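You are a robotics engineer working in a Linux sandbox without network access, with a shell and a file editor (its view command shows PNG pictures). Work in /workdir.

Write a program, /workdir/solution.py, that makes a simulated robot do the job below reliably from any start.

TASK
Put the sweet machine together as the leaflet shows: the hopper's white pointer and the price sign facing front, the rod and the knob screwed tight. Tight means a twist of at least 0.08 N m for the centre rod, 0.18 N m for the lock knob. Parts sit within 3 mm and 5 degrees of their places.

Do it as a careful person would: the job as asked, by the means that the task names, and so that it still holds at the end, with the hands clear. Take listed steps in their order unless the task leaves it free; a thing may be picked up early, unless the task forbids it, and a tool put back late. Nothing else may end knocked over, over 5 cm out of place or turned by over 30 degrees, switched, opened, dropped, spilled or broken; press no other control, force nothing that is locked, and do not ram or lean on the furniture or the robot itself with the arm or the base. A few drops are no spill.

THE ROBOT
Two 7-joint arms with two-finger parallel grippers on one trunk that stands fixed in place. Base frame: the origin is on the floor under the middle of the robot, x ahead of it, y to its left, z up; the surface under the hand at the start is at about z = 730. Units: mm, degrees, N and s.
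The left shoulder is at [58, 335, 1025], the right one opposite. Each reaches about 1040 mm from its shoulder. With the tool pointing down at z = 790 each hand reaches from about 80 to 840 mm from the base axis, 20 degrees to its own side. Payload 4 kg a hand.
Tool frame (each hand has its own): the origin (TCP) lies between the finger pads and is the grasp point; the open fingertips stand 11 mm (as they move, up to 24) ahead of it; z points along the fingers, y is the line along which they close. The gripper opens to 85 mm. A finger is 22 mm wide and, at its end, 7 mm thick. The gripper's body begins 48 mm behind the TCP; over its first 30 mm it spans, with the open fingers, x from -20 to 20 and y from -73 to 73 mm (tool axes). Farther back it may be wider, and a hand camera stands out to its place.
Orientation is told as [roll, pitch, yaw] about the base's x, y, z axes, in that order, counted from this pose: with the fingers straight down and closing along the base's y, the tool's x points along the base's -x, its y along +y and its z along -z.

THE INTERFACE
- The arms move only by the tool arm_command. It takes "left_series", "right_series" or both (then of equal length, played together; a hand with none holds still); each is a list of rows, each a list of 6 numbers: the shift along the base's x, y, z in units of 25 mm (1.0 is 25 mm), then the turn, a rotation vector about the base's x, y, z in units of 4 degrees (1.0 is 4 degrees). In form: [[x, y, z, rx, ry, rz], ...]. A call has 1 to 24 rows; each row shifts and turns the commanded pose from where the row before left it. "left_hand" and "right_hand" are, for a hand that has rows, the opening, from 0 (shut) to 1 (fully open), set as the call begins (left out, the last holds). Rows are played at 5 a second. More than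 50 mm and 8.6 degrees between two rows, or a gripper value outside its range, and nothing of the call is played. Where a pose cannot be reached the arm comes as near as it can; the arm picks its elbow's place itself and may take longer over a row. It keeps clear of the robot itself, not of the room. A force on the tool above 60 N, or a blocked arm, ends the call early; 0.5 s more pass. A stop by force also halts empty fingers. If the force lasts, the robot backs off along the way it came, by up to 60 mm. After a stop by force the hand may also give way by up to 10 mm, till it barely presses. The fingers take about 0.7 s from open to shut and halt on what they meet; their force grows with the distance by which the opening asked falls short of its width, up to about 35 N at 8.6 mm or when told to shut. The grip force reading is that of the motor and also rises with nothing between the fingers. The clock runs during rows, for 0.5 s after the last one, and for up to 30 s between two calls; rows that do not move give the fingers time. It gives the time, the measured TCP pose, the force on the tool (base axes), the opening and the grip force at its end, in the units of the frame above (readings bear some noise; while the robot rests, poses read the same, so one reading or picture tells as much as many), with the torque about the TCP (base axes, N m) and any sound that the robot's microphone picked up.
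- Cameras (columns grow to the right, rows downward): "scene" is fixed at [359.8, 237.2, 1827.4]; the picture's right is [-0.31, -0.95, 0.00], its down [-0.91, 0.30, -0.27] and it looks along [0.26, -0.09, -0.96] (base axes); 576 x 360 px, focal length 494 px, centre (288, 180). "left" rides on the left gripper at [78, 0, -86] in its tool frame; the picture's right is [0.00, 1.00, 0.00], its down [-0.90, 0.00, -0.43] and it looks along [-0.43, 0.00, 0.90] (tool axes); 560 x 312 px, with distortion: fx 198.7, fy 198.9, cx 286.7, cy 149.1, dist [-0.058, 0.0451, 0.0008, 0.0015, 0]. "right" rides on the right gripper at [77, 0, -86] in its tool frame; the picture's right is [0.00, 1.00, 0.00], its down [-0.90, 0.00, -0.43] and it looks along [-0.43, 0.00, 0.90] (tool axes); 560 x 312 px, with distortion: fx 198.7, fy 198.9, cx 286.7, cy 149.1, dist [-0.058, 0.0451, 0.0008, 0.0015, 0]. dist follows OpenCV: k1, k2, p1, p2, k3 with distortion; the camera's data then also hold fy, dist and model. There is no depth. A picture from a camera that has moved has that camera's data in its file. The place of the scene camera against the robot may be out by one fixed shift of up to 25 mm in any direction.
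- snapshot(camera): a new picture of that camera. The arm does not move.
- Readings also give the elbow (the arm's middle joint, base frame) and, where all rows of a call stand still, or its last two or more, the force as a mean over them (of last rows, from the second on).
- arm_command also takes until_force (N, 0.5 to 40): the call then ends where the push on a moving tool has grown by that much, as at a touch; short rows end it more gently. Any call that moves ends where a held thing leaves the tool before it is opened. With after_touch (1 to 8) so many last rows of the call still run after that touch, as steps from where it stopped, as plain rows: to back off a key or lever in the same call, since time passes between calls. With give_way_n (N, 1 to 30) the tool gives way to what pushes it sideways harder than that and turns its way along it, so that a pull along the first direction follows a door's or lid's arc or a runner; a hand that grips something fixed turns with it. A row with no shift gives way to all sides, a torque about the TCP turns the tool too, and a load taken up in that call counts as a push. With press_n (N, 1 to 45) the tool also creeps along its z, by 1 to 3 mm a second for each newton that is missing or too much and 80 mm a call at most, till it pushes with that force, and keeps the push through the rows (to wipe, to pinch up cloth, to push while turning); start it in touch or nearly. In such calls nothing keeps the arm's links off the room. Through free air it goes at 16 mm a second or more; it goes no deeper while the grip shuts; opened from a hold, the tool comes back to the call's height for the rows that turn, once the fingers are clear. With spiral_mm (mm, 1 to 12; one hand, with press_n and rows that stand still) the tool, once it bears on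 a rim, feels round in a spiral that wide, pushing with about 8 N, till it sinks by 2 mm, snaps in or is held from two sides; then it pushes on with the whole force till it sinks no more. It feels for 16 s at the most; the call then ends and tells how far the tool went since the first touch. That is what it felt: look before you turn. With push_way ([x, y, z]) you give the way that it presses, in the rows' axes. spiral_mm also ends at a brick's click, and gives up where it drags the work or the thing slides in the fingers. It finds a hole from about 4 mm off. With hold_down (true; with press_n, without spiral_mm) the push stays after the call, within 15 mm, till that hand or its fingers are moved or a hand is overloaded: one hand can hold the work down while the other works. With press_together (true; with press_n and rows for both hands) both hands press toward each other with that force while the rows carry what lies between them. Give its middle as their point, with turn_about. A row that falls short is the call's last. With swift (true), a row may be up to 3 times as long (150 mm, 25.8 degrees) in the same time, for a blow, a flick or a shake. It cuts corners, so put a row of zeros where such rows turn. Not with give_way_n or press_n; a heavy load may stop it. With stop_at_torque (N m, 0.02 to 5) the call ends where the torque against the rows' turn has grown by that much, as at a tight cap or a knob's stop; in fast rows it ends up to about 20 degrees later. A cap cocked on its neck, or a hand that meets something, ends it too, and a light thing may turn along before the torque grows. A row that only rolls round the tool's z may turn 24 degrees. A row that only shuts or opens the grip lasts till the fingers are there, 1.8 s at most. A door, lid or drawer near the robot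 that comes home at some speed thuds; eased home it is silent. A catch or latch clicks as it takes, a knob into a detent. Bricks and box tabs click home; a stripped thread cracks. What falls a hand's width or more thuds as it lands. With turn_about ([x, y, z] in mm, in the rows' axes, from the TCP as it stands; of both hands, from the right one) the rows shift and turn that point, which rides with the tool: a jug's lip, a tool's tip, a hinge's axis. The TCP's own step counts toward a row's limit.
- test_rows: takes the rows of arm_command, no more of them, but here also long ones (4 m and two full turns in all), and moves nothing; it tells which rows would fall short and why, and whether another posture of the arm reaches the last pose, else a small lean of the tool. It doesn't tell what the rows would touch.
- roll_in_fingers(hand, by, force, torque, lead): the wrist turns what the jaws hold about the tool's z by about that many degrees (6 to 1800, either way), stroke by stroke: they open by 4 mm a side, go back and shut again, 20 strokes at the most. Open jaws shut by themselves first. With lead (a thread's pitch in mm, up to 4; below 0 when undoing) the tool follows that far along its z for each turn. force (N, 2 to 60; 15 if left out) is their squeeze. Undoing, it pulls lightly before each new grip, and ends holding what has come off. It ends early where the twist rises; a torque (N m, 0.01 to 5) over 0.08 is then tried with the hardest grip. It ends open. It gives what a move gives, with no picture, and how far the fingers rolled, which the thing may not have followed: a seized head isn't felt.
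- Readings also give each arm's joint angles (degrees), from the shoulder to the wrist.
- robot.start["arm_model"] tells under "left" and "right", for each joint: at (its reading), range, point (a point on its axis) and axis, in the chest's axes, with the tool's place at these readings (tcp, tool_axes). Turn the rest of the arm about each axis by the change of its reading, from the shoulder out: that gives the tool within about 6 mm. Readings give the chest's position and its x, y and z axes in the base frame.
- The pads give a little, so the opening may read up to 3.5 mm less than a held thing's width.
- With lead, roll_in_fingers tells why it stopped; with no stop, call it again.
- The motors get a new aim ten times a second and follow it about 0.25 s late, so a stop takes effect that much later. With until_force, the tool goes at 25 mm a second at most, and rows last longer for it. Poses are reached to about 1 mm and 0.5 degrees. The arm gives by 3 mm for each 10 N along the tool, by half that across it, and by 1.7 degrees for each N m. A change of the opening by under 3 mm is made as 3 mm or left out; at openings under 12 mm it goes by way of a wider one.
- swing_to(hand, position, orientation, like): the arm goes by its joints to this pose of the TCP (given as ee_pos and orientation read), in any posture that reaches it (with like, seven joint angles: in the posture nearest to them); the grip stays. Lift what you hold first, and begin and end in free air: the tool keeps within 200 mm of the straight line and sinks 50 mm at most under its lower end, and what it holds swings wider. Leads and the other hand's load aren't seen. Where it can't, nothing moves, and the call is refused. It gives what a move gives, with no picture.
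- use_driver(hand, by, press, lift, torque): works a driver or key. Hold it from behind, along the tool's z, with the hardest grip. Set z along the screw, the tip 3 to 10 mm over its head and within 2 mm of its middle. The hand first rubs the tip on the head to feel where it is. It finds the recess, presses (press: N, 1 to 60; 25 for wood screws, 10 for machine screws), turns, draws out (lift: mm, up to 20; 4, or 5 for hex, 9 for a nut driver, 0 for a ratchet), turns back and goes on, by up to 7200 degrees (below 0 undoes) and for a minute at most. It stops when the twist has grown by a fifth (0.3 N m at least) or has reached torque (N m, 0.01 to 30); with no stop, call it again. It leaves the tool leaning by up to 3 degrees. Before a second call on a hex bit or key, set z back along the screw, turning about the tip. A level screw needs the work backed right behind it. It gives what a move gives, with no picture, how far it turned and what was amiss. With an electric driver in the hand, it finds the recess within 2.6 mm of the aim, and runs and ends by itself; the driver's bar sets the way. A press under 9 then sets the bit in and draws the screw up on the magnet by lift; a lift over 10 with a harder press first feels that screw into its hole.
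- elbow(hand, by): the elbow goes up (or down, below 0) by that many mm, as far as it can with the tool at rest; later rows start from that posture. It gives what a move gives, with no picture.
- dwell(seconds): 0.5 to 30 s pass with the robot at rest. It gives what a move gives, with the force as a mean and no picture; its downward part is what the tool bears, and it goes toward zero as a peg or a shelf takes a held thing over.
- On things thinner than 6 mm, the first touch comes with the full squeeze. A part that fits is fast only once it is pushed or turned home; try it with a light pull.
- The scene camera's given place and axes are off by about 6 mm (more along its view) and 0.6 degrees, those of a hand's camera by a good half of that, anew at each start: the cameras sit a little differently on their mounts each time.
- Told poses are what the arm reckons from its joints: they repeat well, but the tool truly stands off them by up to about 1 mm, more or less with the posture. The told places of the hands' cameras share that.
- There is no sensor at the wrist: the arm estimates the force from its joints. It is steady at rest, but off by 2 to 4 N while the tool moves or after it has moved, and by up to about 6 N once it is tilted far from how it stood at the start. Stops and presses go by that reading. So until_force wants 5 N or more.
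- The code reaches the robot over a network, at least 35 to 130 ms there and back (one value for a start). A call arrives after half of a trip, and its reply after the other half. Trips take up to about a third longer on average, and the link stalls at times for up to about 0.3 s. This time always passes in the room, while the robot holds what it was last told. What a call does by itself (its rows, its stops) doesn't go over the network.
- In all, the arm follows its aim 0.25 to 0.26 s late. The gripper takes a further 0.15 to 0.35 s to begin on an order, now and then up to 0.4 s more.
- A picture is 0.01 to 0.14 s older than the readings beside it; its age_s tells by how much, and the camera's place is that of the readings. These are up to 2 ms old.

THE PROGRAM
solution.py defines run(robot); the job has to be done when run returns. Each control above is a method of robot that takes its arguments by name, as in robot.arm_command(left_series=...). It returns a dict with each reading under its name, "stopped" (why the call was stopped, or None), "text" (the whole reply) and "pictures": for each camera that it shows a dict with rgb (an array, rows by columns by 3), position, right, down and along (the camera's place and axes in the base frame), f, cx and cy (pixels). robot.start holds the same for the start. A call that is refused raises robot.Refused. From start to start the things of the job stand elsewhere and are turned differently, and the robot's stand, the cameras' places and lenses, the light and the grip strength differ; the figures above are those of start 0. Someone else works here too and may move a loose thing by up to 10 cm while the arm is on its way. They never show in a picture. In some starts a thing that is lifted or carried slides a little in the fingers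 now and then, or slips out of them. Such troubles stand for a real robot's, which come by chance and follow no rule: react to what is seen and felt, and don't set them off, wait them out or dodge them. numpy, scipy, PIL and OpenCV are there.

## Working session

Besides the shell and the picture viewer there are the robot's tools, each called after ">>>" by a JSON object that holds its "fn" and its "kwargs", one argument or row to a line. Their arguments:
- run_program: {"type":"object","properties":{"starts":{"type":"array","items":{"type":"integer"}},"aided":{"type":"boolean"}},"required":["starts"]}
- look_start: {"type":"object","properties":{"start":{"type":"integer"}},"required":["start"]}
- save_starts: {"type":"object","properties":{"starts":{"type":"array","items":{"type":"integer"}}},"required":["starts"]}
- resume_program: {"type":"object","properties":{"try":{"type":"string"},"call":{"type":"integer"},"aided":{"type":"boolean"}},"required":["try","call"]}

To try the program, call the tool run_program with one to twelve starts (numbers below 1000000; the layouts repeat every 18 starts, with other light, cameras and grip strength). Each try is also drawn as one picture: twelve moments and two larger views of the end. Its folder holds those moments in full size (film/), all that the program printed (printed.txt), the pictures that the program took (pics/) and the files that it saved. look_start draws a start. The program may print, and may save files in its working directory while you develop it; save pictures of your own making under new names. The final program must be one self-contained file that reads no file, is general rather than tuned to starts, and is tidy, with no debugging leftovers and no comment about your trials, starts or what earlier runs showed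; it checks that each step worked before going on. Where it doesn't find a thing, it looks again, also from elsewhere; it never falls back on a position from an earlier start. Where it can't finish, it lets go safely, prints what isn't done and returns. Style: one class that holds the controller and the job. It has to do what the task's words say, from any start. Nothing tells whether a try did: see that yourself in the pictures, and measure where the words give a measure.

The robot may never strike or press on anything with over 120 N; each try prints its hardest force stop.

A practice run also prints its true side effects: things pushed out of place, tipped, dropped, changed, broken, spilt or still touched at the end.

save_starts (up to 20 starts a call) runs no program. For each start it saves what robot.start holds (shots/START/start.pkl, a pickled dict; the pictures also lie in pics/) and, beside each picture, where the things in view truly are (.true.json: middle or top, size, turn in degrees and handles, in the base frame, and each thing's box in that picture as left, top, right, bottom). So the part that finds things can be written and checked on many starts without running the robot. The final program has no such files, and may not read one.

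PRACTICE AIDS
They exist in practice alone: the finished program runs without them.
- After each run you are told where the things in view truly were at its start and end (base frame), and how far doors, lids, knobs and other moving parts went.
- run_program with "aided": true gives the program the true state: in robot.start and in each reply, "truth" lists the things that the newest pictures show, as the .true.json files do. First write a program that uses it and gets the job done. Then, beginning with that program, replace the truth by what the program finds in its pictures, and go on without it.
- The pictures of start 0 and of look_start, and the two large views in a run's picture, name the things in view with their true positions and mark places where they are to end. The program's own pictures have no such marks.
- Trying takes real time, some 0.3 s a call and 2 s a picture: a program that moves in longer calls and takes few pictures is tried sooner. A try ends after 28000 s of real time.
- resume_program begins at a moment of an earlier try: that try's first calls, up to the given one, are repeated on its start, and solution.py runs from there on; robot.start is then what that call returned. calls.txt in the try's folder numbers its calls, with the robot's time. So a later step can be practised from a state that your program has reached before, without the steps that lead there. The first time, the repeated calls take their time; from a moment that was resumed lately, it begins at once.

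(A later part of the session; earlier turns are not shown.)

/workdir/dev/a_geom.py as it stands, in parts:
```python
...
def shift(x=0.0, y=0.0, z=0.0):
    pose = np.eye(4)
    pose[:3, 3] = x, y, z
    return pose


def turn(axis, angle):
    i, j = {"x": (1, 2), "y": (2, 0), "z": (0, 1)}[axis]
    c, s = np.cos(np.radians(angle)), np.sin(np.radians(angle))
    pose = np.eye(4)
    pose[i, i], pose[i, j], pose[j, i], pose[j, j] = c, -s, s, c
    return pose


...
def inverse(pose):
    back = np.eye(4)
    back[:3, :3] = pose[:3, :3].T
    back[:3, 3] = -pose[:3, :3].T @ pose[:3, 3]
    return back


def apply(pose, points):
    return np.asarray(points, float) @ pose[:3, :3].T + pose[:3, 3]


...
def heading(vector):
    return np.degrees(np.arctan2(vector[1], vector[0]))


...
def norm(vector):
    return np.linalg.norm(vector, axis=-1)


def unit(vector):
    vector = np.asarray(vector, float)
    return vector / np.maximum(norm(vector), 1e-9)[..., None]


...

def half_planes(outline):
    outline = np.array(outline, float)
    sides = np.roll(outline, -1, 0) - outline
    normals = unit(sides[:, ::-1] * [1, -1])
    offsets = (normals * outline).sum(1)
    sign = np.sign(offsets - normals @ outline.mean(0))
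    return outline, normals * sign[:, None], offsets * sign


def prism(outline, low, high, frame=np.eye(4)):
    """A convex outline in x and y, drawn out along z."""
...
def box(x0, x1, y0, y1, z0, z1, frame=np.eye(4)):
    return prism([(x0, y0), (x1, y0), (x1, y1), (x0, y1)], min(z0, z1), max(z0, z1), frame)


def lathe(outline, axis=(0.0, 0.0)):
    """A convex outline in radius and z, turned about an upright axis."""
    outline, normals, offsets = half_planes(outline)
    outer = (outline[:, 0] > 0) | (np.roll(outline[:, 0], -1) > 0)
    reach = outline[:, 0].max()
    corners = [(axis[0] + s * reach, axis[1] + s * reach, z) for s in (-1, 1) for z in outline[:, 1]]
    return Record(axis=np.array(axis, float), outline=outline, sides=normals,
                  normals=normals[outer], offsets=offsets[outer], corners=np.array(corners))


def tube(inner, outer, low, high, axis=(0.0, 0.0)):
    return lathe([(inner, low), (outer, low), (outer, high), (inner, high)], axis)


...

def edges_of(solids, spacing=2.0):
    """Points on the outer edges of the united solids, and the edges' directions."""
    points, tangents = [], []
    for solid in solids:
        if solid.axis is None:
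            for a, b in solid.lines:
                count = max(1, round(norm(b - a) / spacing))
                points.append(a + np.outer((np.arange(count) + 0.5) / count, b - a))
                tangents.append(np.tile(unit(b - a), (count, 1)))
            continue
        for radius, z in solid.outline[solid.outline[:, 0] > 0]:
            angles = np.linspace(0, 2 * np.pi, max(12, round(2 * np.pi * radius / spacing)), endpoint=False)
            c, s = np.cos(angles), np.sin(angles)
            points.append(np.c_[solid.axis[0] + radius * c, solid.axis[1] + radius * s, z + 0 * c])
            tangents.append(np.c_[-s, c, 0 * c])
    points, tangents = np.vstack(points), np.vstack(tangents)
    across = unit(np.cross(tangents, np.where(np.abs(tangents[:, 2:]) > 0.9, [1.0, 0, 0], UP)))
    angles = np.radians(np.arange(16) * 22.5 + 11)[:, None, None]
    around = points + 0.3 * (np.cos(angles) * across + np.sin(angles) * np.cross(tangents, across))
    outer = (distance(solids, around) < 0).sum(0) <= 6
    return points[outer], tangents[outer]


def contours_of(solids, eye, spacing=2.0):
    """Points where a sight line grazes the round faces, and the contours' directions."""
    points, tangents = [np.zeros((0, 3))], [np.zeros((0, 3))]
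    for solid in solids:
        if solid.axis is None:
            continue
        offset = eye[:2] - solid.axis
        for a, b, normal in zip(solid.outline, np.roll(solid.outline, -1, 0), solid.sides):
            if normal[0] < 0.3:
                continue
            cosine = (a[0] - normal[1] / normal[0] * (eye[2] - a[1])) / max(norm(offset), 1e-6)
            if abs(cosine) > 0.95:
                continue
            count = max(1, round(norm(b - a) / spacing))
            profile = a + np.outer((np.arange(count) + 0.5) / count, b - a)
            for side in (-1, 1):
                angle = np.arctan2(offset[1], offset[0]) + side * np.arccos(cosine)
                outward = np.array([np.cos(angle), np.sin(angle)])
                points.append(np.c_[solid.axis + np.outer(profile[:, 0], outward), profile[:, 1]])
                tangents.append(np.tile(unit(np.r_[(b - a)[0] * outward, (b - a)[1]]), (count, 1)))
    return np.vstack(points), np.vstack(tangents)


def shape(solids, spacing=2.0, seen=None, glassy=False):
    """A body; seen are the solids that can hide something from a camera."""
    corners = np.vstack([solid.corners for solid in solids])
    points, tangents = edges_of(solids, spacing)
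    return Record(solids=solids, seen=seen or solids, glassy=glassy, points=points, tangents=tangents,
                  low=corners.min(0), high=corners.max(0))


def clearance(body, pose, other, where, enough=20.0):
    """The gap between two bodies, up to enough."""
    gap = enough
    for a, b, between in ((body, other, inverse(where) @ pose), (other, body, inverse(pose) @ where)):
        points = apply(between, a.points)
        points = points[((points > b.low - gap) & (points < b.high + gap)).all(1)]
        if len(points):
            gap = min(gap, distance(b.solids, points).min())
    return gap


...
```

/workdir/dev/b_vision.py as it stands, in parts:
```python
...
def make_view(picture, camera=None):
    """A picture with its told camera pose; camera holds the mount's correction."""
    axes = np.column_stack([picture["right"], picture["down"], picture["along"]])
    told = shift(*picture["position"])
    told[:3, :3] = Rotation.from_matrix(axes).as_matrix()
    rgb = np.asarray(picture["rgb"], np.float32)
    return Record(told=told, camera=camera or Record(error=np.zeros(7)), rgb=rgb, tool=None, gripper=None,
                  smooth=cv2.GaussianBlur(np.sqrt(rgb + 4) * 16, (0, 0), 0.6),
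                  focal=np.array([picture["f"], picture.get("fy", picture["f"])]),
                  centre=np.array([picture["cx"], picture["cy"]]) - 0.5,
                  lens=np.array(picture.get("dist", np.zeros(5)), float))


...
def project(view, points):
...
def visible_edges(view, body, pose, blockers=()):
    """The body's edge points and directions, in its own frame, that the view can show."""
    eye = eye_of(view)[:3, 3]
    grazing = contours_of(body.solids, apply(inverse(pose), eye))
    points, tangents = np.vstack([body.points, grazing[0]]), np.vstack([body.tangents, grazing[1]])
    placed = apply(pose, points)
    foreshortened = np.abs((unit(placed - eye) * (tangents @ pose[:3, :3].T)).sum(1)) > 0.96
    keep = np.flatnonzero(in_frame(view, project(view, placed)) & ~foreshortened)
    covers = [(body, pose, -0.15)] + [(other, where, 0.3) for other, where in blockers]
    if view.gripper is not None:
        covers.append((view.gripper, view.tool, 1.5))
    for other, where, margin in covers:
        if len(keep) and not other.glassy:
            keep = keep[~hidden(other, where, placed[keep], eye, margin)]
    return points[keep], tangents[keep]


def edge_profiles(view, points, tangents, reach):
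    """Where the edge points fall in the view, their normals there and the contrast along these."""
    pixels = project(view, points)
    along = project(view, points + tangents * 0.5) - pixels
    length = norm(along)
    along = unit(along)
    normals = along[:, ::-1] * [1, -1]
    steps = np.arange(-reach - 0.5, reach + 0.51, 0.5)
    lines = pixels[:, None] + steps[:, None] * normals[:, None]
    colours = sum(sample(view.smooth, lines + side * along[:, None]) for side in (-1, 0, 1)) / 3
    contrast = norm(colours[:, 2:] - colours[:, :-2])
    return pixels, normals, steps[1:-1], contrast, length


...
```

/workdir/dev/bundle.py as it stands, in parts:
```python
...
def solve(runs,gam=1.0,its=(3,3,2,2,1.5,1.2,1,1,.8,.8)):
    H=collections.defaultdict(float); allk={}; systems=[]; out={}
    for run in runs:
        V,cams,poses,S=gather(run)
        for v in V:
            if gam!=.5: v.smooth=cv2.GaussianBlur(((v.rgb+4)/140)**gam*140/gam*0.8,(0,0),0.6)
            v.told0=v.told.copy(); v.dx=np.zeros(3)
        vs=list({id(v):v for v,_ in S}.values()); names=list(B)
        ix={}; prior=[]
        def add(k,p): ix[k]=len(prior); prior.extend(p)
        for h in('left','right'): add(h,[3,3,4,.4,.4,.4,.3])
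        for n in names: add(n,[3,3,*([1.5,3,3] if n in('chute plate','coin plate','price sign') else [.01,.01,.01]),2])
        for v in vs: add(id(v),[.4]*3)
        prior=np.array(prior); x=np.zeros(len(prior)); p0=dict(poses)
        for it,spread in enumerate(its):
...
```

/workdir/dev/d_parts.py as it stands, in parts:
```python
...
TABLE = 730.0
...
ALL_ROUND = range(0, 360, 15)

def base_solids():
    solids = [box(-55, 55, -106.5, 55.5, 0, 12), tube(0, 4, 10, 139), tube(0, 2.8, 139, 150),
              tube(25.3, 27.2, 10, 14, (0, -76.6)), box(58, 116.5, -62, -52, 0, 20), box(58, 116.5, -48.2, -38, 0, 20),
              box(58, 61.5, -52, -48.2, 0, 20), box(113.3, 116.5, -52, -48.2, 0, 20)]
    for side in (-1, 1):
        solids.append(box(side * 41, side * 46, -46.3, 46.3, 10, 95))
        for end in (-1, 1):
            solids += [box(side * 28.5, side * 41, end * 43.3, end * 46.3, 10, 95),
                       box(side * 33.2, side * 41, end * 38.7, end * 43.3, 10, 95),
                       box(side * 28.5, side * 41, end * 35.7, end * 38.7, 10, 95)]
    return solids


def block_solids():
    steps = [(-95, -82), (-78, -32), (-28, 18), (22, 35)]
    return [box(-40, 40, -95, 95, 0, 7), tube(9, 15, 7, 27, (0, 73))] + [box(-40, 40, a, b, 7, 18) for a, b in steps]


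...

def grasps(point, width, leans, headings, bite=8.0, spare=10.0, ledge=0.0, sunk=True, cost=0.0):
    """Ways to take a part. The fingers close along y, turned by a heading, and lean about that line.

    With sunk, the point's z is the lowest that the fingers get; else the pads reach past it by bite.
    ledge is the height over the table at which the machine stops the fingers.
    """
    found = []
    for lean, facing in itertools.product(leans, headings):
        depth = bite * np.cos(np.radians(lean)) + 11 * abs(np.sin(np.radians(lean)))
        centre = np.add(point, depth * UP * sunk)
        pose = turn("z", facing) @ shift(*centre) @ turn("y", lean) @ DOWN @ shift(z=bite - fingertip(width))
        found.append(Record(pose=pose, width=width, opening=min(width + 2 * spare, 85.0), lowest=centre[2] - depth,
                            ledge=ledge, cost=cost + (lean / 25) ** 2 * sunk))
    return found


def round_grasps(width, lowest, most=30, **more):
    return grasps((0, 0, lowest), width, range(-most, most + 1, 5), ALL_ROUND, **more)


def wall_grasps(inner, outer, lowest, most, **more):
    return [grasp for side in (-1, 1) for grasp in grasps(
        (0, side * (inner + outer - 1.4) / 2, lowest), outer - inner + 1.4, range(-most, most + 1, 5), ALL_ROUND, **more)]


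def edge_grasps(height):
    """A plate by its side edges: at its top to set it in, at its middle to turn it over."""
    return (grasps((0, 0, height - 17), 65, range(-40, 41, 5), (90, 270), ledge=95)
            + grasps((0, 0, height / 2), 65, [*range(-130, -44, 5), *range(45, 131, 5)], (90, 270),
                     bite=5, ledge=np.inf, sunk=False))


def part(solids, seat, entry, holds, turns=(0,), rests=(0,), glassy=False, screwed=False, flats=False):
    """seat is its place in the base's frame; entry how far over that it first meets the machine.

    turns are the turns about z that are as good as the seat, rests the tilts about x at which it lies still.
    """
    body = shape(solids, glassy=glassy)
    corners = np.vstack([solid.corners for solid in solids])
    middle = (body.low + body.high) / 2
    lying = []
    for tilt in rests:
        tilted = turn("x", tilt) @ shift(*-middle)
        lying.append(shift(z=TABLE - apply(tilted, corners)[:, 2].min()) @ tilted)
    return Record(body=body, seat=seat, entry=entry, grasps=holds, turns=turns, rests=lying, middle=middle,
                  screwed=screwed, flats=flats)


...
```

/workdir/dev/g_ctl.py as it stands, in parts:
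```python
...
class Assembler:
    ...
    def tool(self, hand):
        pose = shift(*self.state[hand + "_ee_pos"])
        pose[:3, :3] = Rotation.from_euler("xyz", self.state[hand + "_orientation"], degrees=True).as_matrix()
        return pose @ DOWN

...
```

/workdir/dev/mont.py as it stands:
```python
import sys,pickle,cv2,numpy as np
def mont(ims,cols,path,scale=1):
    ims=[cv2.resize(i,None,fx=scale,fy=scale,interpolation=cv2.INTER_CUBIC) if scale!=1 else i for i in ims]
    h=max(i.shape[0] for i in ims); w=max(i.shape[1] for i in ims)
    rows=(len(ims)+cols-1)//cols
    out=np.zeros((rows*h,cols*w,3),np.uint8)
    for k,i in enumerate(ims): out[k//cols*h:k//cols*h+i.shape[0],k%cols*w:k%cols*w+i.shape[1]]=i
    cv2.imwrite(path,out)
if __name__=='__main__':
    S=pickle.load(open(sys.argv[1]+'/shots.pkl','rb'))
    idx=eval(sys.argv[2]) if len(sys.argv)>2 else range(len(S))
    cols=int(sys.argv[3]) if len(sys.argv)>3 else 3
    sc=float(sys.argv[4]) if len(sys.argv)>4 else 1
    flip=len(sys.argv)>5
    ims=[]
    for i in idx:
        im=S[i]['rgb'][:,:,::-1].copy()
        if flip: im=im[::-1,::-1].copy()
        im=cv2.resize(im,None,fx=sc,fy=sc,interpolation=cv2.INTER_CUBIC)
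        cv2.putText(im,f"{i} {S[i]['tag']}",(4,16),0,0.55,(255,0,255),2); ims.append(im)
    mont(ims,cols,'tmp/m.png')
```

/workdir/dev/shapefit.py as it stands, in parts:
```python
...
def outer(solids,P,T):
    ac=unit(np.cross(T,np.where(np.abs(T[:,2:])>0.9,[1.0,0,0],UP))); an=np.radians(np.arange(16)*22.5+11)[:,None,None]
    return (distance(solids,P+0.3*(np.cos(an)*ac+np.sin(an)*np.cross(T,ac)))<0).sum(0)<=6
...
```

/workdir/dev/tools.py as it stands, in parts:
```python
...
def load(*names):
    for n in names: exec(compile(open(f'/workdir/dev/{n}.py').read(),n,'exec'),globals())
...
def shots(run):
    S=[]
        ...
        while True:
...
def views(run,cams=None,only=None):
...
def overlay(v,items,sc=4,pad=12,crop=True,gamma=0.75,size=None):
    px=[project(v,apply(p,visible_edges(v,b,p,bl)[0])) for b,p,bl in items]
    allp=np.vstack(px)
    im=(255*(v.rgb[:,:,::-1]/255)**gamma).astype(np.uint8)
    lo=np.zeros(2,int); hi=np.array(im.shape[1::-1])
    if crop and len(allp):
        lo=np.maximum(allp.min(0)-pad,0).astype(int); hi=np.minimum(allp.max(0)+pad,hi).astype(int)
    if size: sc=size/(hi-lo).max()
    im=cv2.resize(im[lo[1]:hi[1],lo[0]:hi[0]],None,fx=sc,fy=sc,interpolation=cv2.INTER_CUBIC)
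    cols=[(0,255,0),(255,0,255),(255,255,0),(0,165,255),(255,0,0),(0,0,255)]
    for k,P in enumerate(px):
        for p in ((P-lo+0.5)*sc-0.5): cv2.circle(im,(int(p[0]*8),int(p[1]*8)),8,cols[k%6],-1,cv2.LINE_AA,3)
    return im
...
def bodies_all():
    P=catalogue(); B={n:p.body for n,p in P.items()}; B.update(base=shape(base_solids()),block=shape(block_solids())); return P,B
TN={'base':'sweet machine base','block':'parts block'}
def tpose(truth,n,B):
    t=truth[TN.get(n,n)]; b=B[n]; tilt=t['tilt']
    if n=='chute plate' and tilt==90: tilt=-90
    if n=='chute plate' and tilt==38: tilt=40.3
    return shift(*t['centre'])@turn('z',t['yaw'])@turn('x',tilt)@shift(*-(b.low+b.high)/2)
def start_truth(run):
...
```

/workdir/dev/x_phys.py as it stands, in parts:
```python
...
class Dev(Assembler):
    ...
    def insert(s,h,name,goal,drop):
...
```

View /workdir/tmp/m1.png

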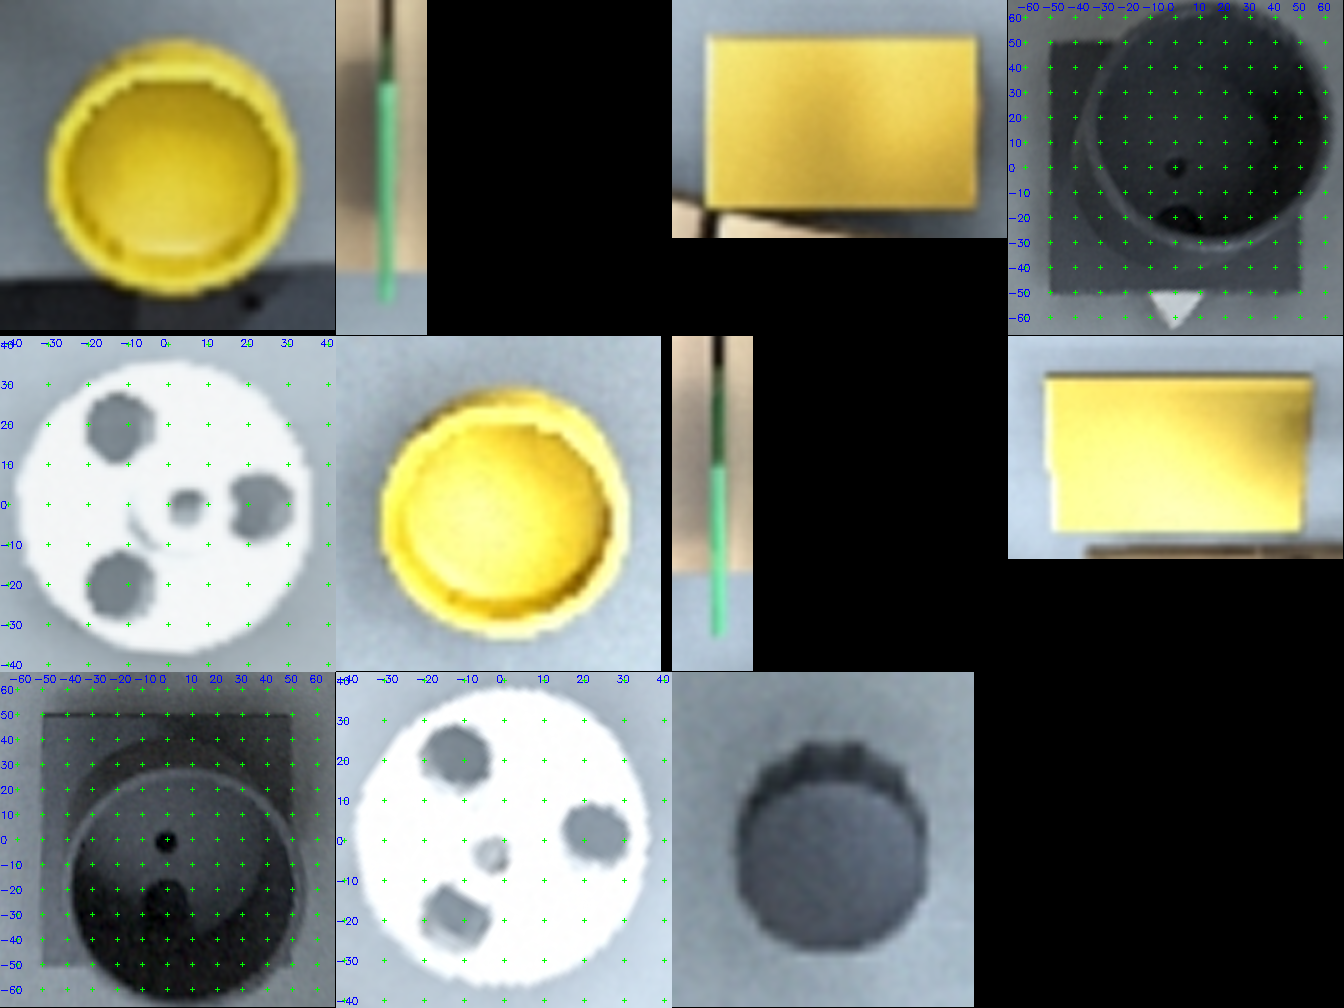

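View /workdir/tmp/m.png

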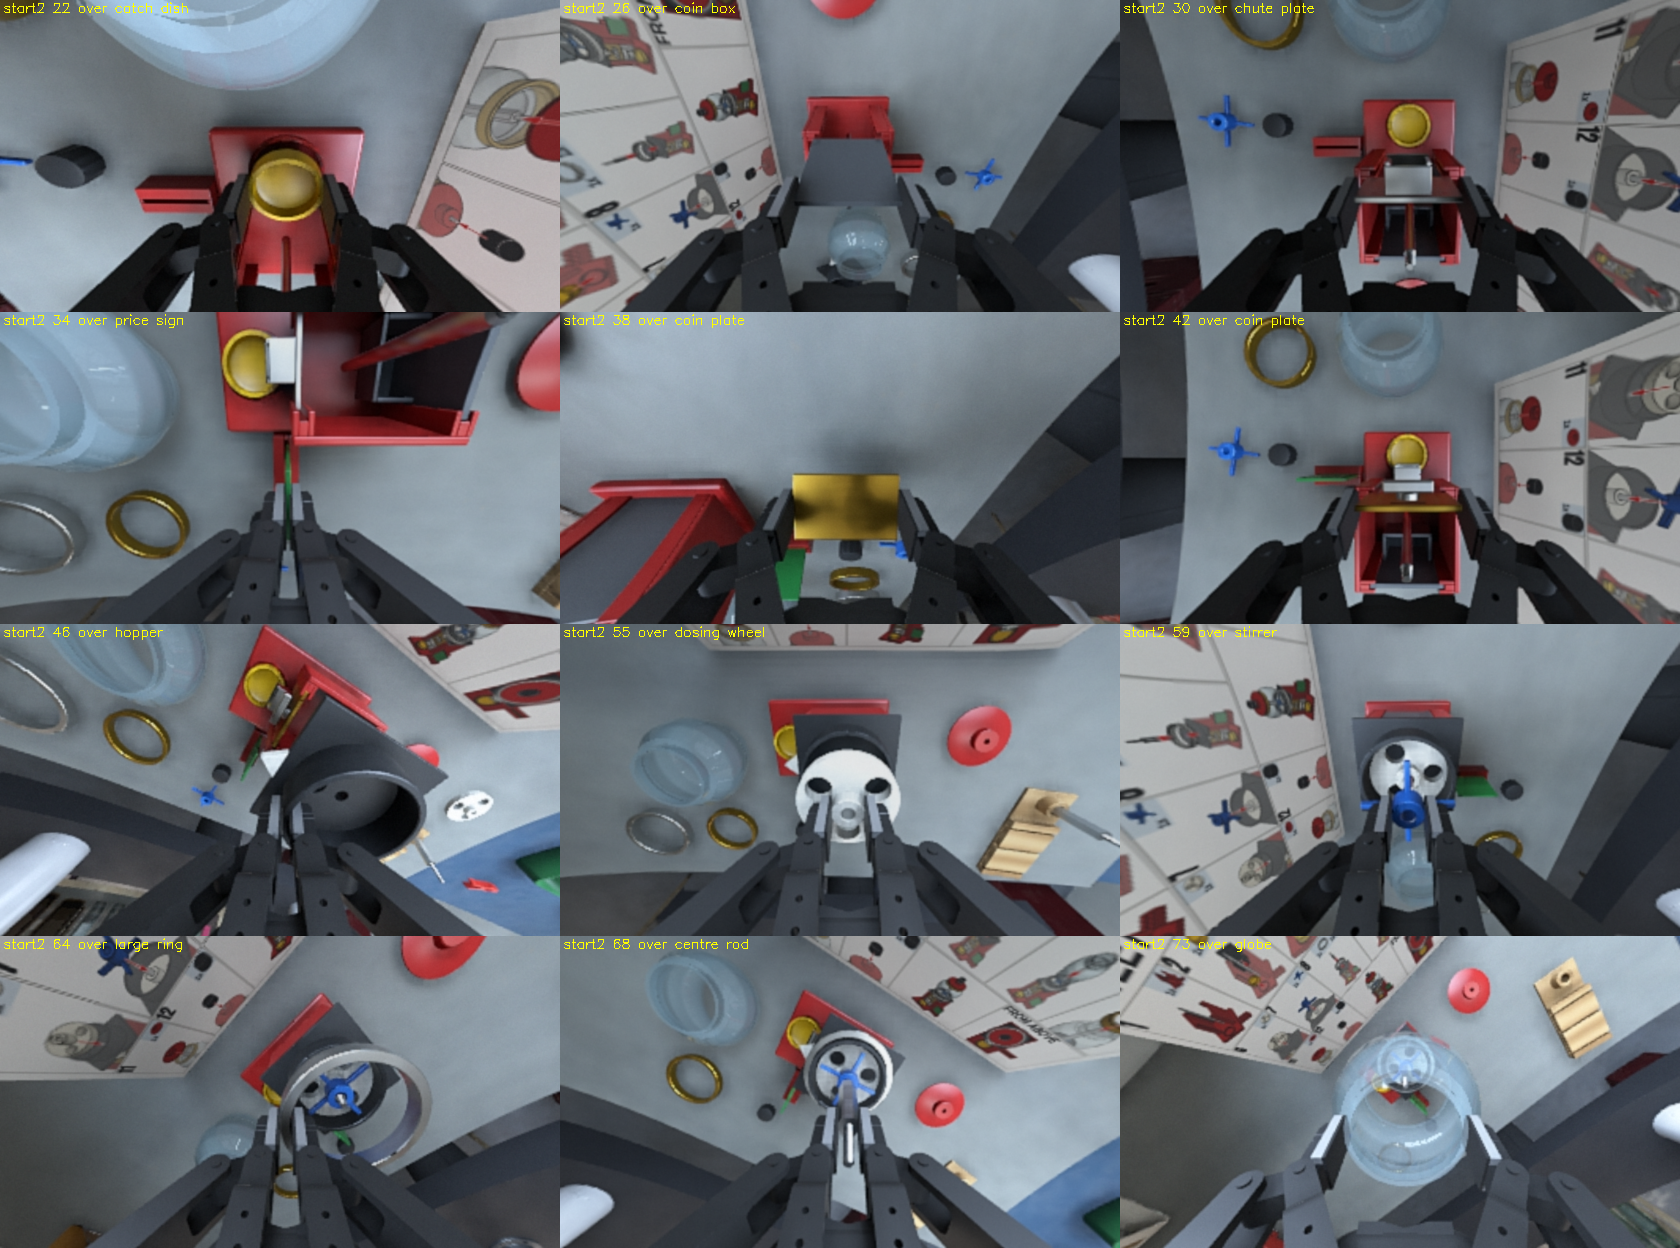

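```bash
cd /workdir; export OMP_NUM_THREADS=1; cat > tmp/l.py <<'EOF'
import sys,time; sys.path.insert(0,'dev'); import tools; tools.load('c_grip','d_parts','e_plan'); from tools import *
P,B=bodies_all(); R=pickle.load(open('tmp/bundle.pkl','rb'))
ims=[]; names=set()
for run in RUNS16:
    S=shots(run); L=[t for s in S for t in s['truth'] or [] if 'leaf' in t['name']]
    names|={t['name'] for s in S for t in s['truth'] or []}
    print(run,L[0] if L else None)
    if run in('016_start0','016_start9') and L:
        V,cams=views(run,only=('survey','start'))
        for h in('left','right'): cams[h].error=R[run]['cams'][h]
        t=L[0]; T=shift(*t['centre'][:2],730)@turn('z',t['yaw'])
        body=shape([prism([(-96.5,0),(96.5,0),(96.5,2),(38.5,265)],-210,210,np.array([[0,0,1,0],[1,0,0,0],[0,1,0,0],[0,0,0,1.]]))],spacing=8)
        for i in(3,5,10): ims.append(overlay(V[i],[(body,T,())],sc=1,crop=False))
print(names)
mont(ims,3,'tmp/m.png')
EOF
python tmp/l.py
```

```text
016_start0 {'name': 'leaflet', 'centre': [925.0, 103.0, 863.0], 'size': [420.0, 193.0, 265.0], 'yaw': -83.0, 'tilt': 0, 'foot_top_z': [730.0, 995.0]}
016_start2 {'name': 'leaflet', 'centre': [814.0, -4.0, 863.0], 'size': [420.0, 193.0, 265.0], 'yaw': -88.0, 'tilt': 0, 'foot_top_z': [730.0, 995.0]}
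016_start3 {'name': 'leaflet', 'centre': [995.0, -15.0, 863.0], 'size': [420.0, 193.0, 265.0], 'yaw': -99.0, 'tilt': 0, 'foot_top_z': [730.0, 995.0]}
016_start4 {'name': 'leaflet', 'centre': [839.0, -191.0, 863.0], 'size': [420.0, 193.0, 265.0], 'yaw': -86.0, 'tilt': 0, 'foot_top_z': [730.0, 995.0]}
016_start5 {'name': 'leaflet', 'centre': [934.0, 2.0, 863.0], 'size': [420.0, 193.0, 265.0], 'yaw': -79.0, 'tilt': 0, 'foot_top_z': [730.0, 995.0]}
016_start7 {'name': 'leaflet', 'centre': [802.0, -48.0, 863.0], 'size': [420.0, 193.0, 265.0], 'yaw': -91.0, 'tilt': 0, 'foot_top_z': [730.0, 995.0]}
016_start8 {'name': 'leaflet', 'centre': [826.0, -166.0, 863.0], 'size': [420.0, 193.0, 265.0], 'yaw': -85.0, 'tilt': 0, 'foot_top_z': [730.0, 995.0]}
016_start9 {'name': 'leaflet', 'centre': [887.0, 144.0, 863.0], 'size': [420.0, 193.0, 265.0], 'yaw': -89.0, 'tilt': 0, 'foot_top_z': [730.0, 995.0]}
016_start11 {'name': 'leaflet', 'centre': [747.0, -94.0, 863.0], 'size': [420.0, 193.0, 265.0], 'yaw': -84.0, 'tilt': 0, 'foot_top_z': [730.0, 995.0]}
016_start13 {'name': 'leaflet', 'centre': [869.0, -98.0, 863.0], 'size': [420.0, 193.0, 265.0], 'yaw': -86.0, 'tilt': 0, 'foot_top_z': [730.0, 995.0]}
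016_start16 {'name': 'leaflet', 'centre': [883.0, -19.0, 863.0], 'size': [420.0, 193.0, 265.0], 'yaw': -90.0, 'tilt': 0, 'foot_top_z': [730.0, 995.0]}
016_start17 {'name': 'leaflet', 'centre': [734.0, -14.0, 863.0], 'size': [420.0, 193.0, 265.0], 'yaw': -91.0, 'tilt': 0, 'foot_top_z': [730.0, 995.0]}
{'delivery box back wall', 'delivery box right bottom flap', 'delivery box right top flap', 'chute plate', 'red tape gun', 'domed lid', 'small ring', 'globe', 'centre rod', 'catch dish', 'price sign', 'large ring', 'parts block', 'coin plate', 'coin box', 'lock knob', 'dosing wheel', 'clothes peg', 'hopper', 'stirrer', 'peg tub', 'leaflet', 'delivery box right wall', 'sweet machine base'}
```

View /workdir/tmp/m.png

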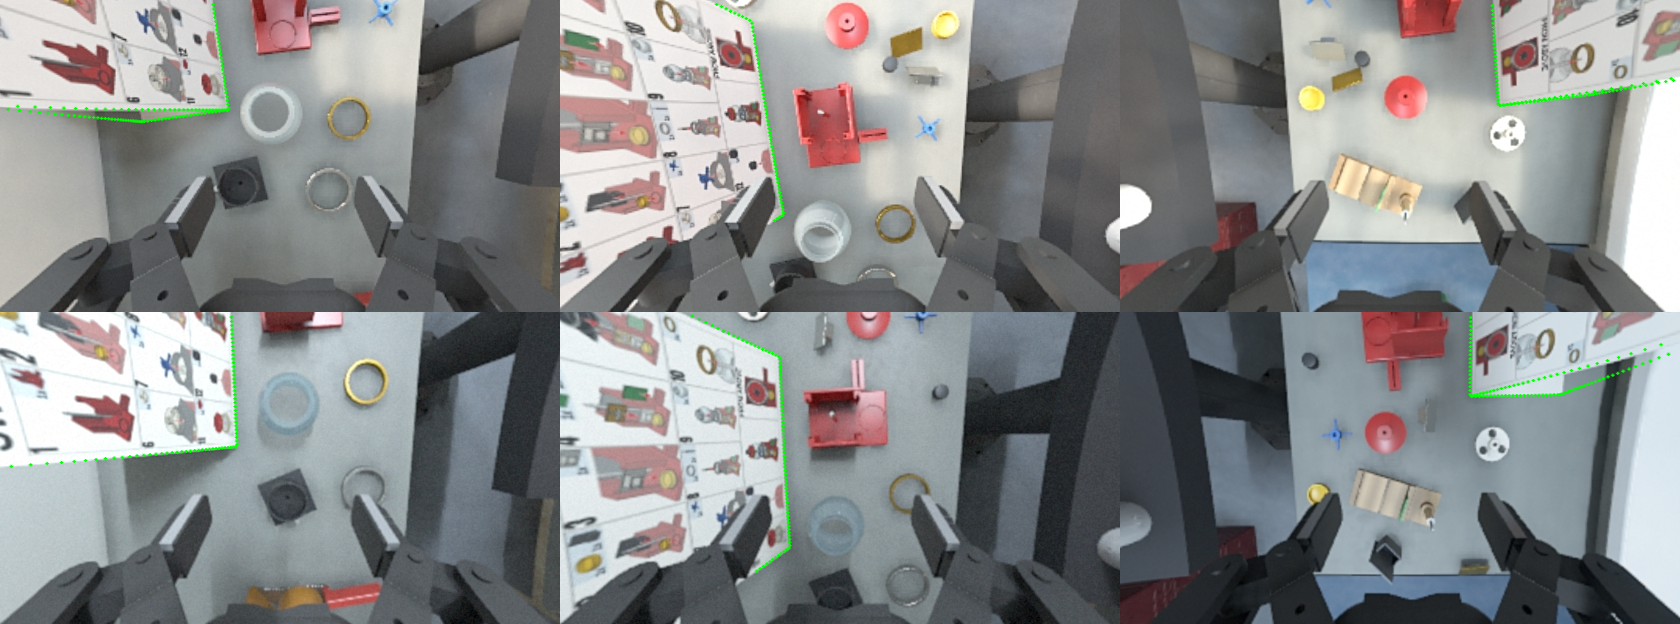

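```bash
cd /workdir; export OMP_NUM_THREADS=1; cat > tmp/o2.py <<'EOF'
import sys,time; sys.path.insert(0,'dev'); import tools; tools.load('c_grip','d_parts','e_plan'); from tools import *
P,B=bodies_all(); R=pickle.load(open('tmp/bundle.pkl','rb'))
ims=[]
for run in RUNS16:
    V,cams=views(run,only=('lifted coin plate','over coin plate','after coin plate'))
    for h in('left','right'): cams[h].error=R[run]['cams'][h]
    for v in V[-3:]:
        if v.tag.startswith('after') and len(ims)%2: continue
        T=v.tool@v.shot['held']['offset'] if v.shot['held'] else tpose(v.truth,'coin plate',B)
        if apply(inverse(T),v.told[:3,3])[1]>0: continue
        c=project(v,apply(T,[0,0,21])).astype(int); im=v.rgb[max(c[1]-45,0):c[1]+45,c[0]-70:c[0]+70,::-1].astype('u1')
        im=cv2.resize(im,None,fx=2.4,fy=2.4,interpolation=cv2.INTER_CUBIC); e=apply(inverse(T),v.told[:3,3])-[0,0,32]
        cv2.putText(im,f"{run[4:]} {v.tag[:5]} {np.degrees(np.arctan2(-e[1],e[2])):.0f}",(3,12),0,0.45,(0,255,255),1); ims.append(im)
mont(ims[:20],5,'tmp/m.png')
EOF
python tmp/o2.py
```

```text
(no output)
```

View /workdir/tmp/m.png

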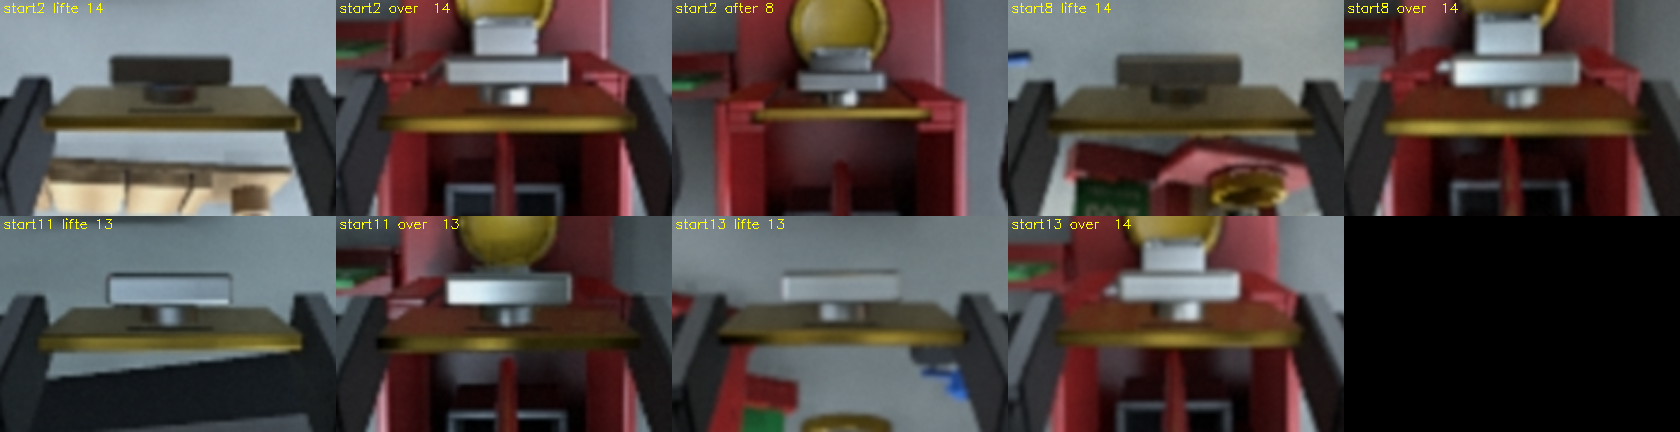

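```bash
cd /workdir; export OMP_NUM_THREADS=1; cp -r dev dev_bak1; python - <<'EOF'
import re
def sub(path,a,b,cnt=1):
    s=open(path).read(); assert a in s,(path,a); open(path,'w').write(s.replace(a,b) if cnt==0 else s.replace(a,b,cnt))
g='dev/a_geom.py'
sub(g,'''    reach = outline[:, 0].max()
    corners = [(axis[0] + s * reach, axis[1] + s * reach, z) for s in (-1, 1) for z in outline[:, 1]]
    return Record(axis=np.array(axis, float), outline=outline, sides=normals,
                  normals=normals[outer], offsets=offsets[outer], corners=np.array(corners))
''','''    corners = np.vstack([circle(radius, z, axis, 16)[0] for radius, z in outline])
    return Record(axis=np.array(axis, float), outline=outline, sides=normals,
                  normals=normals[outer], offsets=offsets[outer], corners=corners)
''')
sub(g,'''def half_planes(outline):''','''def segment(start, end, spacing=2.0):
    """Points on a straight edge, and the edge's direction at each."""
    span = np.subtract(end, start)
    count = max(1, round(norm(span) / spacing))
    return start + np.outer((np.arange(count) + 0.5) / count, span), np.tile(unit(span), (count, 1))


def circle(radius, z, axis=(0.0, 0.0), count=None):
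    angles = np.linspace(0, 2 * np.pi, count or max(12, round(np.pi * radius)), endpoint=False)
    c, s = np.cos(angles), np.sin(angles)
    return np.c_[axis[0] + radius * c, axis[1] + radius * s, z + 0 * c], np.c_[-s, c, 0 * c]


def joined(edges):
    return tuple(np.vstack([np.zeros((0, 3)), *(edge[k] for edge in edges)]) for k in (0, 1))


def half_planes(outline):''')
s=open(g).read()
i=s.index('def edges_of'); j=s.index('    across = unit(np.cross(tangents')
s=s[:i]+'''def edges_of(solids, spacing):
    """Points on the outer edges of the united solids, and the edges' directions."""
    edges = []
    for solid in solids:
        if solid.axis is None:
            edges += [segment(a, b, spacing) for a, b in solid.lines]
        else:
            edges += [circle(radius, z, solid.axis, max(12, round(2 * np.pi * radius / spacing)))
                      for radius, z in solid.outline if radius > 0]
    points, tangents = joined(edges)
'''+s[j:]
i=s.index('def contours_of'); j=s.index('def clearance')
s=s[:i]+'''def contours_of(solids, eye):
    """Points where a sight line grazes the round faces, and the contours' directions."""
    edges = []
    for solid in solids:
        if solid.axis is None:
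            continue
        offset = eye[:2] - solid.axis
        for a, b, normal in zip(solid.outline, np.roll(solid.outline, -1, 0), solid.sides):
            if normal[0] < 0.3:
                continue
            cosine = (a[0] - normal[1] / normal[0] * (eye[2] - a[1])) / max(norm(offset), 1e-6)
            for side in (-1, 1) if abs(cosine) < 0.95 else ():
                frame = shift(*solid.axis) @ turn("z", heading(offset) + side * np.degrees(np.arccos(cosine)))
                edges.append(segment(*apply(frame, [(a[0], 0, a[1]), (b[0], 0, b[1])])))
    return joined(edges)


def shape(solids, tint="grey", marks=(), spacing=2.0, seen=None):
    """A body. marks are further edges that show on it, seen the solids that can hide something from a camera."""
    corners = np.vstack([solid.corners for solid in solids])
    points, tangents = joined([edges_of(solids, spacing), *marks])
    low, high = corners.min(0), corners.max(0)
    return Record(solids=solids, seen=seen or solids, tint=tint, points=points, tangents=tangents,
                  corners=corners, low=low, high=high, middle=(low + high) / 2)


'''+s[j:]
open(g,'w').write(s)
v='dev/b_vision.py'
sub(v,'smooth=cv2.GaussianBlur(np.sqrt(rgb + 4) * 16, (0, 0), 0.6),','smooth=cv2.GaussianBlur(rgb.astype(np.float32), (0, 0), 0.6),')
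sub(v,'rgb = np.asarray(picture["rgb"], np.float32)','rgb = np.asarray(picture["rgb"])')
sub(v,'contrast = norm(colours[:, 2:] - colours[:, :-2])','contrast = norm(colours[:, 2:] - colours[:, :-2]) * 8 / np.sqrt(colours.mean((1, 2)) + 4)[:, None]')
sub(v,'''    grazing = contours_of(body.solids, apply(inverse(pose), eye))
    points, tangents = np.vstack([body.points, grazing[0]]), np.vstack([body.tangents, grazing[1]])
''','''    points, tangents = joined([(body.points, body.tangents), contours_of(body.solids, apply(inverse(pose), eye))])
''')
sub(v,'not other.glassy','other.tint != "clear"')
d='dev/d_parts.py'
s=open(d).read()
i=s.index('def base_solids'); j=s.index('def grasps')
s=s[:i]+'''def base_shape():
    solids = [box(-55, 55, -105.6, 55.3, 0.5, 10.8), tube(0, 3.9, 10, 138.8), tube(0, 2.7, 138.8, 149.5),
              tube(25.2, 27.1, 10, 13.8, (0, -76.5)), box(58, 115.9, -61.9, -52, 0.5, 19.4),
              box(58, 115.9, -47.8, -38.1, 0.5, 19.4), box(58, 61.4, -52, -47.8, 0.5, 19.4),
              box(113.2, 115.9, -52, -47.8, 0.5, 19.4)]
    for side in (-1, 1):
        solids.append(box(side * 41.1, side * 45.7, -46, 46, 10, 94.5))
        for end in (-1, 1):
            solids += [box(side * 28.3, side * 41.1, end * 43.7, end * 46, 10, 94.5),
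                       box(side * 32.9, side * 41.1, end * 38.6, end * 43.7, 10, 94.5),
                       box(side * 28.3, side * 41.1, end * 35.4, end * 38.6, 10, 94.5)]
    return shape(solids, "red")


def block_shape():
    steps = [box(-40, 40, a, b, 7, 18) for a, b in ((-94.7, -82), (-77.6, -31.5), (-27.5, 18), (22, 35))]
    return shape([box(-40, 40, -94.7, 95, 0.5, 7), tube(8.6, 14.8, 7, 26.5, (0, 73.3))] + steps, "yellow")


def leaflet_shape():
    across = np.array([[0, 0, 1, 0], [1, 0, 0, 0], [0, 1, 0, 0], [0, 0, 0, 1.0]])
    return shape([prism([(-96.5, 0), (96.5, 0), (38.5, 265)], -210, 210, across)], "white", spacing=6.0)


def plate(width, height):
    return box(0.3 - width / 2, width / 2 - 0.3, -1.5, 1.5, 0.3, height - 0.3)


'''+s[j:]
i=s.index('def part(')
s=s[:i]+'''def part(body, seat, entry, holds, turns=(0,), rests=(0,), screwed=False, flats=False):
    """seat is its place in the base's frame; entry how far over that it first meets the machine.

    turns are the turns about z that are as good as the seat, rests the tilts about x at which it lies still.
    """
    lying = []
    for tilt in rests:
        tilted = turn("x", tilt) @ shift(*-body.middle)
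        lying.append(shift(z=TABLE + 0.3 - apply(tilted, body.corners)[:, 2].min()) @ tilted)
    return Record(body=body, seat=seat, entry=entry, grasps=holds, turns=turns, rests=lying, middle=body.middle,
                  screwed=screwed, flats=flats)


def catalogue():
    """The parts in the leaflet's order."""
    hexagon = [(8.08 * np.cos(a), 8.08 * np.sin(a)) for a in np.radians(range(0, 360, 60))]
    thin = dict(bite=5, spare=7)
    spout = dict(bite=5, spare=6, ledge=50, sunk=False)
    pockets = [circle(8.5, 10.3, apply(turn("z", angle), [23, 0, 0])) for angle in (0, 120, 240)]
    return {
        "catch dish": part(
            shape([tube(0, 22, 0.3, 3), lathe([(20, 0.3), (23, 0.3), (24.2, 13.7), (20.6, 13.7)])], "yellow"),
            shift(0, -76.5, 12), 4, round_grasps(48, 5.5, 15, bite=6, spare=7), ALL_ROUND),
        "coin box": part(
            shape([plate(65, 81), box(-25.8, 25.8, -31, -28, 0.3, 39.7), box(-25.8, -22.9, -28, -1.5, 0.3, 39.7),
                   box(22.9, 25.8, -28, -1.5, 0.3, 39.7), box(-22.9, 22.9, -28, -1.5, 0.3, 3)], "dark"),
            shift(0, 41.1, 12), 83, grasps((0, 0, 66), 65, range(-40, 41, 5), (90, 270), ledge=95)),
        "chute plate": part(
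            shape([plate(65, 38), box(-13.7, 13.7, -24.1, -1.5, 19.7, 21.7), box(-13.7, 13.7, -24.1, -1.5, 33.3, 36),
                   box(-13.7, -10.9, -24.1, -1.5, 21.7, 33.3), box(10.9, 13.7, -24.1, -1.5, 21.7, 33.3)]),
            shift(0, -41.1, 12), 83,
            edge_grasps(38) + grasps((-16, 0, 28), 27, range(-130, -39, 5), (90,), **spout)
            + grasps((16, 0, 28), 27, range(40, 131, 5), (270,), **spout),
            rests=(40.3, -90)),
        "price sign": part(
            shape([plate(50, 62)], "green"), shift(87.3, -50, 8), 12,
            grasps((0, 0, 44), 3, range(-30, 31, 5), (0, 180), bite=10)),
        "coin plate": part(
            shape([plate(65, 42), box(-16, 16, -15.5, -8.5, 17, 23),
                   prism(np.multiply(hexagon, 0.75) + [0, 20], 1.5, 8.5, turn("x", 90))], "yellow"),
            shift(0, -41.1, 50), 45, edge_grasps(42), rests=(52.5, 126, 90)),
        "hopper": part(
            shape([tube(4.3, 10, 0.3, 6.5), box(-49.8, 49.8, -49.8, 49.8, 6.5, 11.6), tube(37.8, 42, 11.6, 40.3),
                   prism([(-11, -49.8), (0, -63.7), (11, -49.8)], 6.5, 11.6)], "dark",
                  [circle(4.3, 11.6), circle(8.5, 11.6, (0, -24)), segment((-11, -49.8, 11.6), (11, -49.8, 11.6))]),
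            shift(z=89), 61, wall_grasps(38, 42, 20, 30, spare=7)),
        "dosing wheel": part(
            shape([tube(4.1, 36.3, 0.5, 10.3), tube(4.1, 11, 10.3, 21.8)], "white", pockets), shift(z=101), 49,
            round_grasps(22, 12, 35, bite=6, spare=7), (0, 120, 240)),
        "stirrer": part(
            shape([tube(4.1, 10.8, 0.5, 15.4)] + [box(10, 32.8, -2, 2, 0.5, 4.2, turn("z", 90 * k)) for k in range(4)],
                  "blue"),
            shift(z=123), 27, round_grasps(22, 5.5, bite=6, spare=7), (0, 90, 180, 270)),
        "large ring": part(
            shape([tube(42.7, 49.9, 0.5, 15.3)]), shift(z=101), 49,
            wall_grasps(43, 50, 8, 15, ledge=131, **thin), ALL_ROUND),
        "centre rod": part(
            shape([prism(hexagon, 0, 72.5), tube(0, 2.7, 72.5, 104.7)]), shift(z=140.5), 10,
            grasps((0, 0, 45), 14, range(-30, 31, 5), range(0, 360, 60), bite=14, spare=8), ALL_ROUND,
            screwed=True, flats=True),
        "globe": part(
            shape([tube(43.2, 46.3, 0, 12), lathe([(43.2, 12), (46.3, 12), (55.3, 28), (52, 28)]),
                   lathe([(52, 28), (55.3, 28), (59, 42), (55, 42)]), lathe([(55, 42), (59, 42), (56.2, 60), (52, 60)]),
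                   lathe([(52, 60), (56.2, 60), (45.6, 79.7), (33.2, 79.7)]), tube(33.2, 37.3, 79.7, 94.8)], "clear"),
            shift(z=116.7), 129, round_grasps(75, 83, 20), ALL_ROUND),
        "small ring": part(
            shape([tube(38, 43.7, 0.4, 13.5)], "yellow"), shift(z=200), 46,
            wall_grasps(38.2, 44, 6.5, 20, ledge=212, **thin), ALL_ROUND),
        "domed lid": part(
            shape([tube(3.4, 30, 0.3, 6.1), lathe([(3.4, 6.1), (43.9, 6.1), (43.9, 8.7), (15.5, 17), (3.4, 17)]),
                   tube(3.4, 15.5, 17, 26.7)], "red"),
            shift(z=207.5), 38, round_grasps(31.2, 18, bite=6, spare=7), ALL_ROUND),
        "lock knob": part(
            shape([tube(0, 14.4, 1, 19.2)], "dark"), shift(z=235), 10.5, round_grasps(29.6, 3, 40, spare=7), ALL_ROUND,
            screwed=True),
    }
'''
open(d,'w').write(s)
sub('dev/tools.py',"base=shape(base_solids()),block=shape(block_solids())","base=base_shape(),block=block_shape()")
sub('dev/tools.py',"return shift(*t['centre'])@turn('z',t['yaw'])@turn('x',tilt)@shift(*-(b.low+b.high)/2)","return shift(*t['centre'])@turn('z',t['yaw'])@turn('x',tilt)@shift(*-{'base':np.array([30.7,-25.4,75])}.get(n,b.middle))")
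sub('dev/tools.py',"v.rgb[:,:,::-1]/255","v.rgb[:,:,::-1]/255.")
sub('dev/bundle.py',"            if gam!=.5: v.smooth=cv2.GaussianBlur(((v.rgb+4)/140)**gam*140/gam*0.8,(0,0),0.6)\n","")
EOF
python dev/bundle.py 1 12 | tail -16
```

```text
catch dish : r20.6@13.7:+0.03 r23.0@0.3:+0.11 r24.2@13.7:+0.18 z0.3@o:-0.41? z13.7@o:+0.02
coin box : x22.9:-0.01 x25.8:-0.03 x32.2:-0.11 y1.5:+0.31 y-28.0:+0.26 y-31.0:+0.19 z0.3:+0.26 z39.7:-0.20 z80.7:-0.15
chute plate : x10.9:-0.37? x13.7:+0.26 x32.2:-0.05 y1.5:-0.01 y-24.1:+0.28 z0.3:+0.54? z19.7:+0.56? z21.7:-0.47? z33.3:-0.88? z36.0:+0.35? z37.7:+0.59?
price sign : x24.7:-0.21 y1.5:-0.11 z61.7:-0.70?
coin plate : x16.0:+0.81? x32.2:-0.02 y1.5:+0.21 y-8.5:+0.65? y-15.5:+1.66? z0.3:+0.20? z41.7:+0.03?
hopper : r37.8:-0.12 r42.0:+0.04 x4.3:-0.07? x49.8:+0.22 y49.8:-0.21 y63.7:-0.25? z6.5:+0.53? z11.6:-0.28? z40.3@o:-0.25
dosing wheel : r4.1:-0.15 r11.0:+0.10 r36.3:+0.21 x3.0:-0.26? x31.5:+0.04? z0.5@o:+0.65 z10.3@o:-0.05 z10.3:-0.14? z21.8@o:+0.05
stirrer : r4.1:-0.01 r10.8:+0.06 x2.0:+0.13 x32.8:-0.09 y2.0:+0.14 y32.8:-0.04 z0.5@o:+0.48 z0.5:+0.26 z4.2:-0.01 z15.4@o:-0.14
large ring : r42.7:-0.23 r49.9:-0.01 z0.5@o:+0.33? z15.3@o:-0.39?
centre rod : r2.7:-0.12 x4.04:-0.93 x8.08:+1.13? y0.0:+0.55? y7.0:+0.29 y-7.0:-0.37 z72.5:+0.07? z104.7@o:+0.08
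globe : r33.2@79.7:+0.29 r33.2:-0.00 r37.3:-0.15 r43.2:+0.43 r45.6@79.7:-0.50 r46.3:-0.12 r46.3@12.0:+0.60? r55.3@28.0:-0.39 r56.2@60.0:+0.35 r59.0@42.0:-0.19 z0.0@o:-0.48 z79.7@o:-0.28 z94.8@o:-0.14
small ring : r38.0:-0.36 r43.7:+0.08 z0.4@o:+0.31 z13.5@o:-0.56
domed lid : r3.4:+0.01 r15.5:+0.03 r43.9:-0.04 z6.1@o:+0.06 z8.7@o:-0.08 z26.7@o:-0.19
lock knob : r14.4:-0.17 z1.0@o:+1.97 z19.2@o:-0.12
base : ay-76.5:-0.14 r2.7:-0.09 r3.9:-0.10 r25.2:-0.04 r27.1:+0.00 x28.3:-0.03 x32.9:+0.00 x41.1:+0.03 x45.7:-0.03 x55.0:+0.17 x58.0:+0.08 x61.4:+0.02 x113.2:+0.08 x115.9:-0.09 y35.4:-0.05 y38.6:-0.00 y43.7:+0.20 y46.0:-0.06 y55.3:+0.02 y-38.1:-0.01 y-47.8:-0.03 y-52.0:-0.03 y-61.9:-0.05 y-105.6:+0.21 z0.5:+0.78 z10.8:-0.69 z13.8@o:-0.07 z19.4:-0.06 z94.5:-0.10 z138.8@o:-0.13 z149.5@o:+0.05
block : ay73.3:+0.36 r8.6:-0.13 r14.8:-0.02 x40.0:-0.17 y18.0:+0.49 y22.0:+0.29 y35.0:+0.28 y95.0:+0.49 y-27.5:+0.76 y-31.5:+1.34? y-77.6:+0.33 y-82.0:+0.15 y-94.7:+0.36 z0.5:+0.05 z7.0:-0.67 z18.0:-0.00 z26.5@o:-0.36
```

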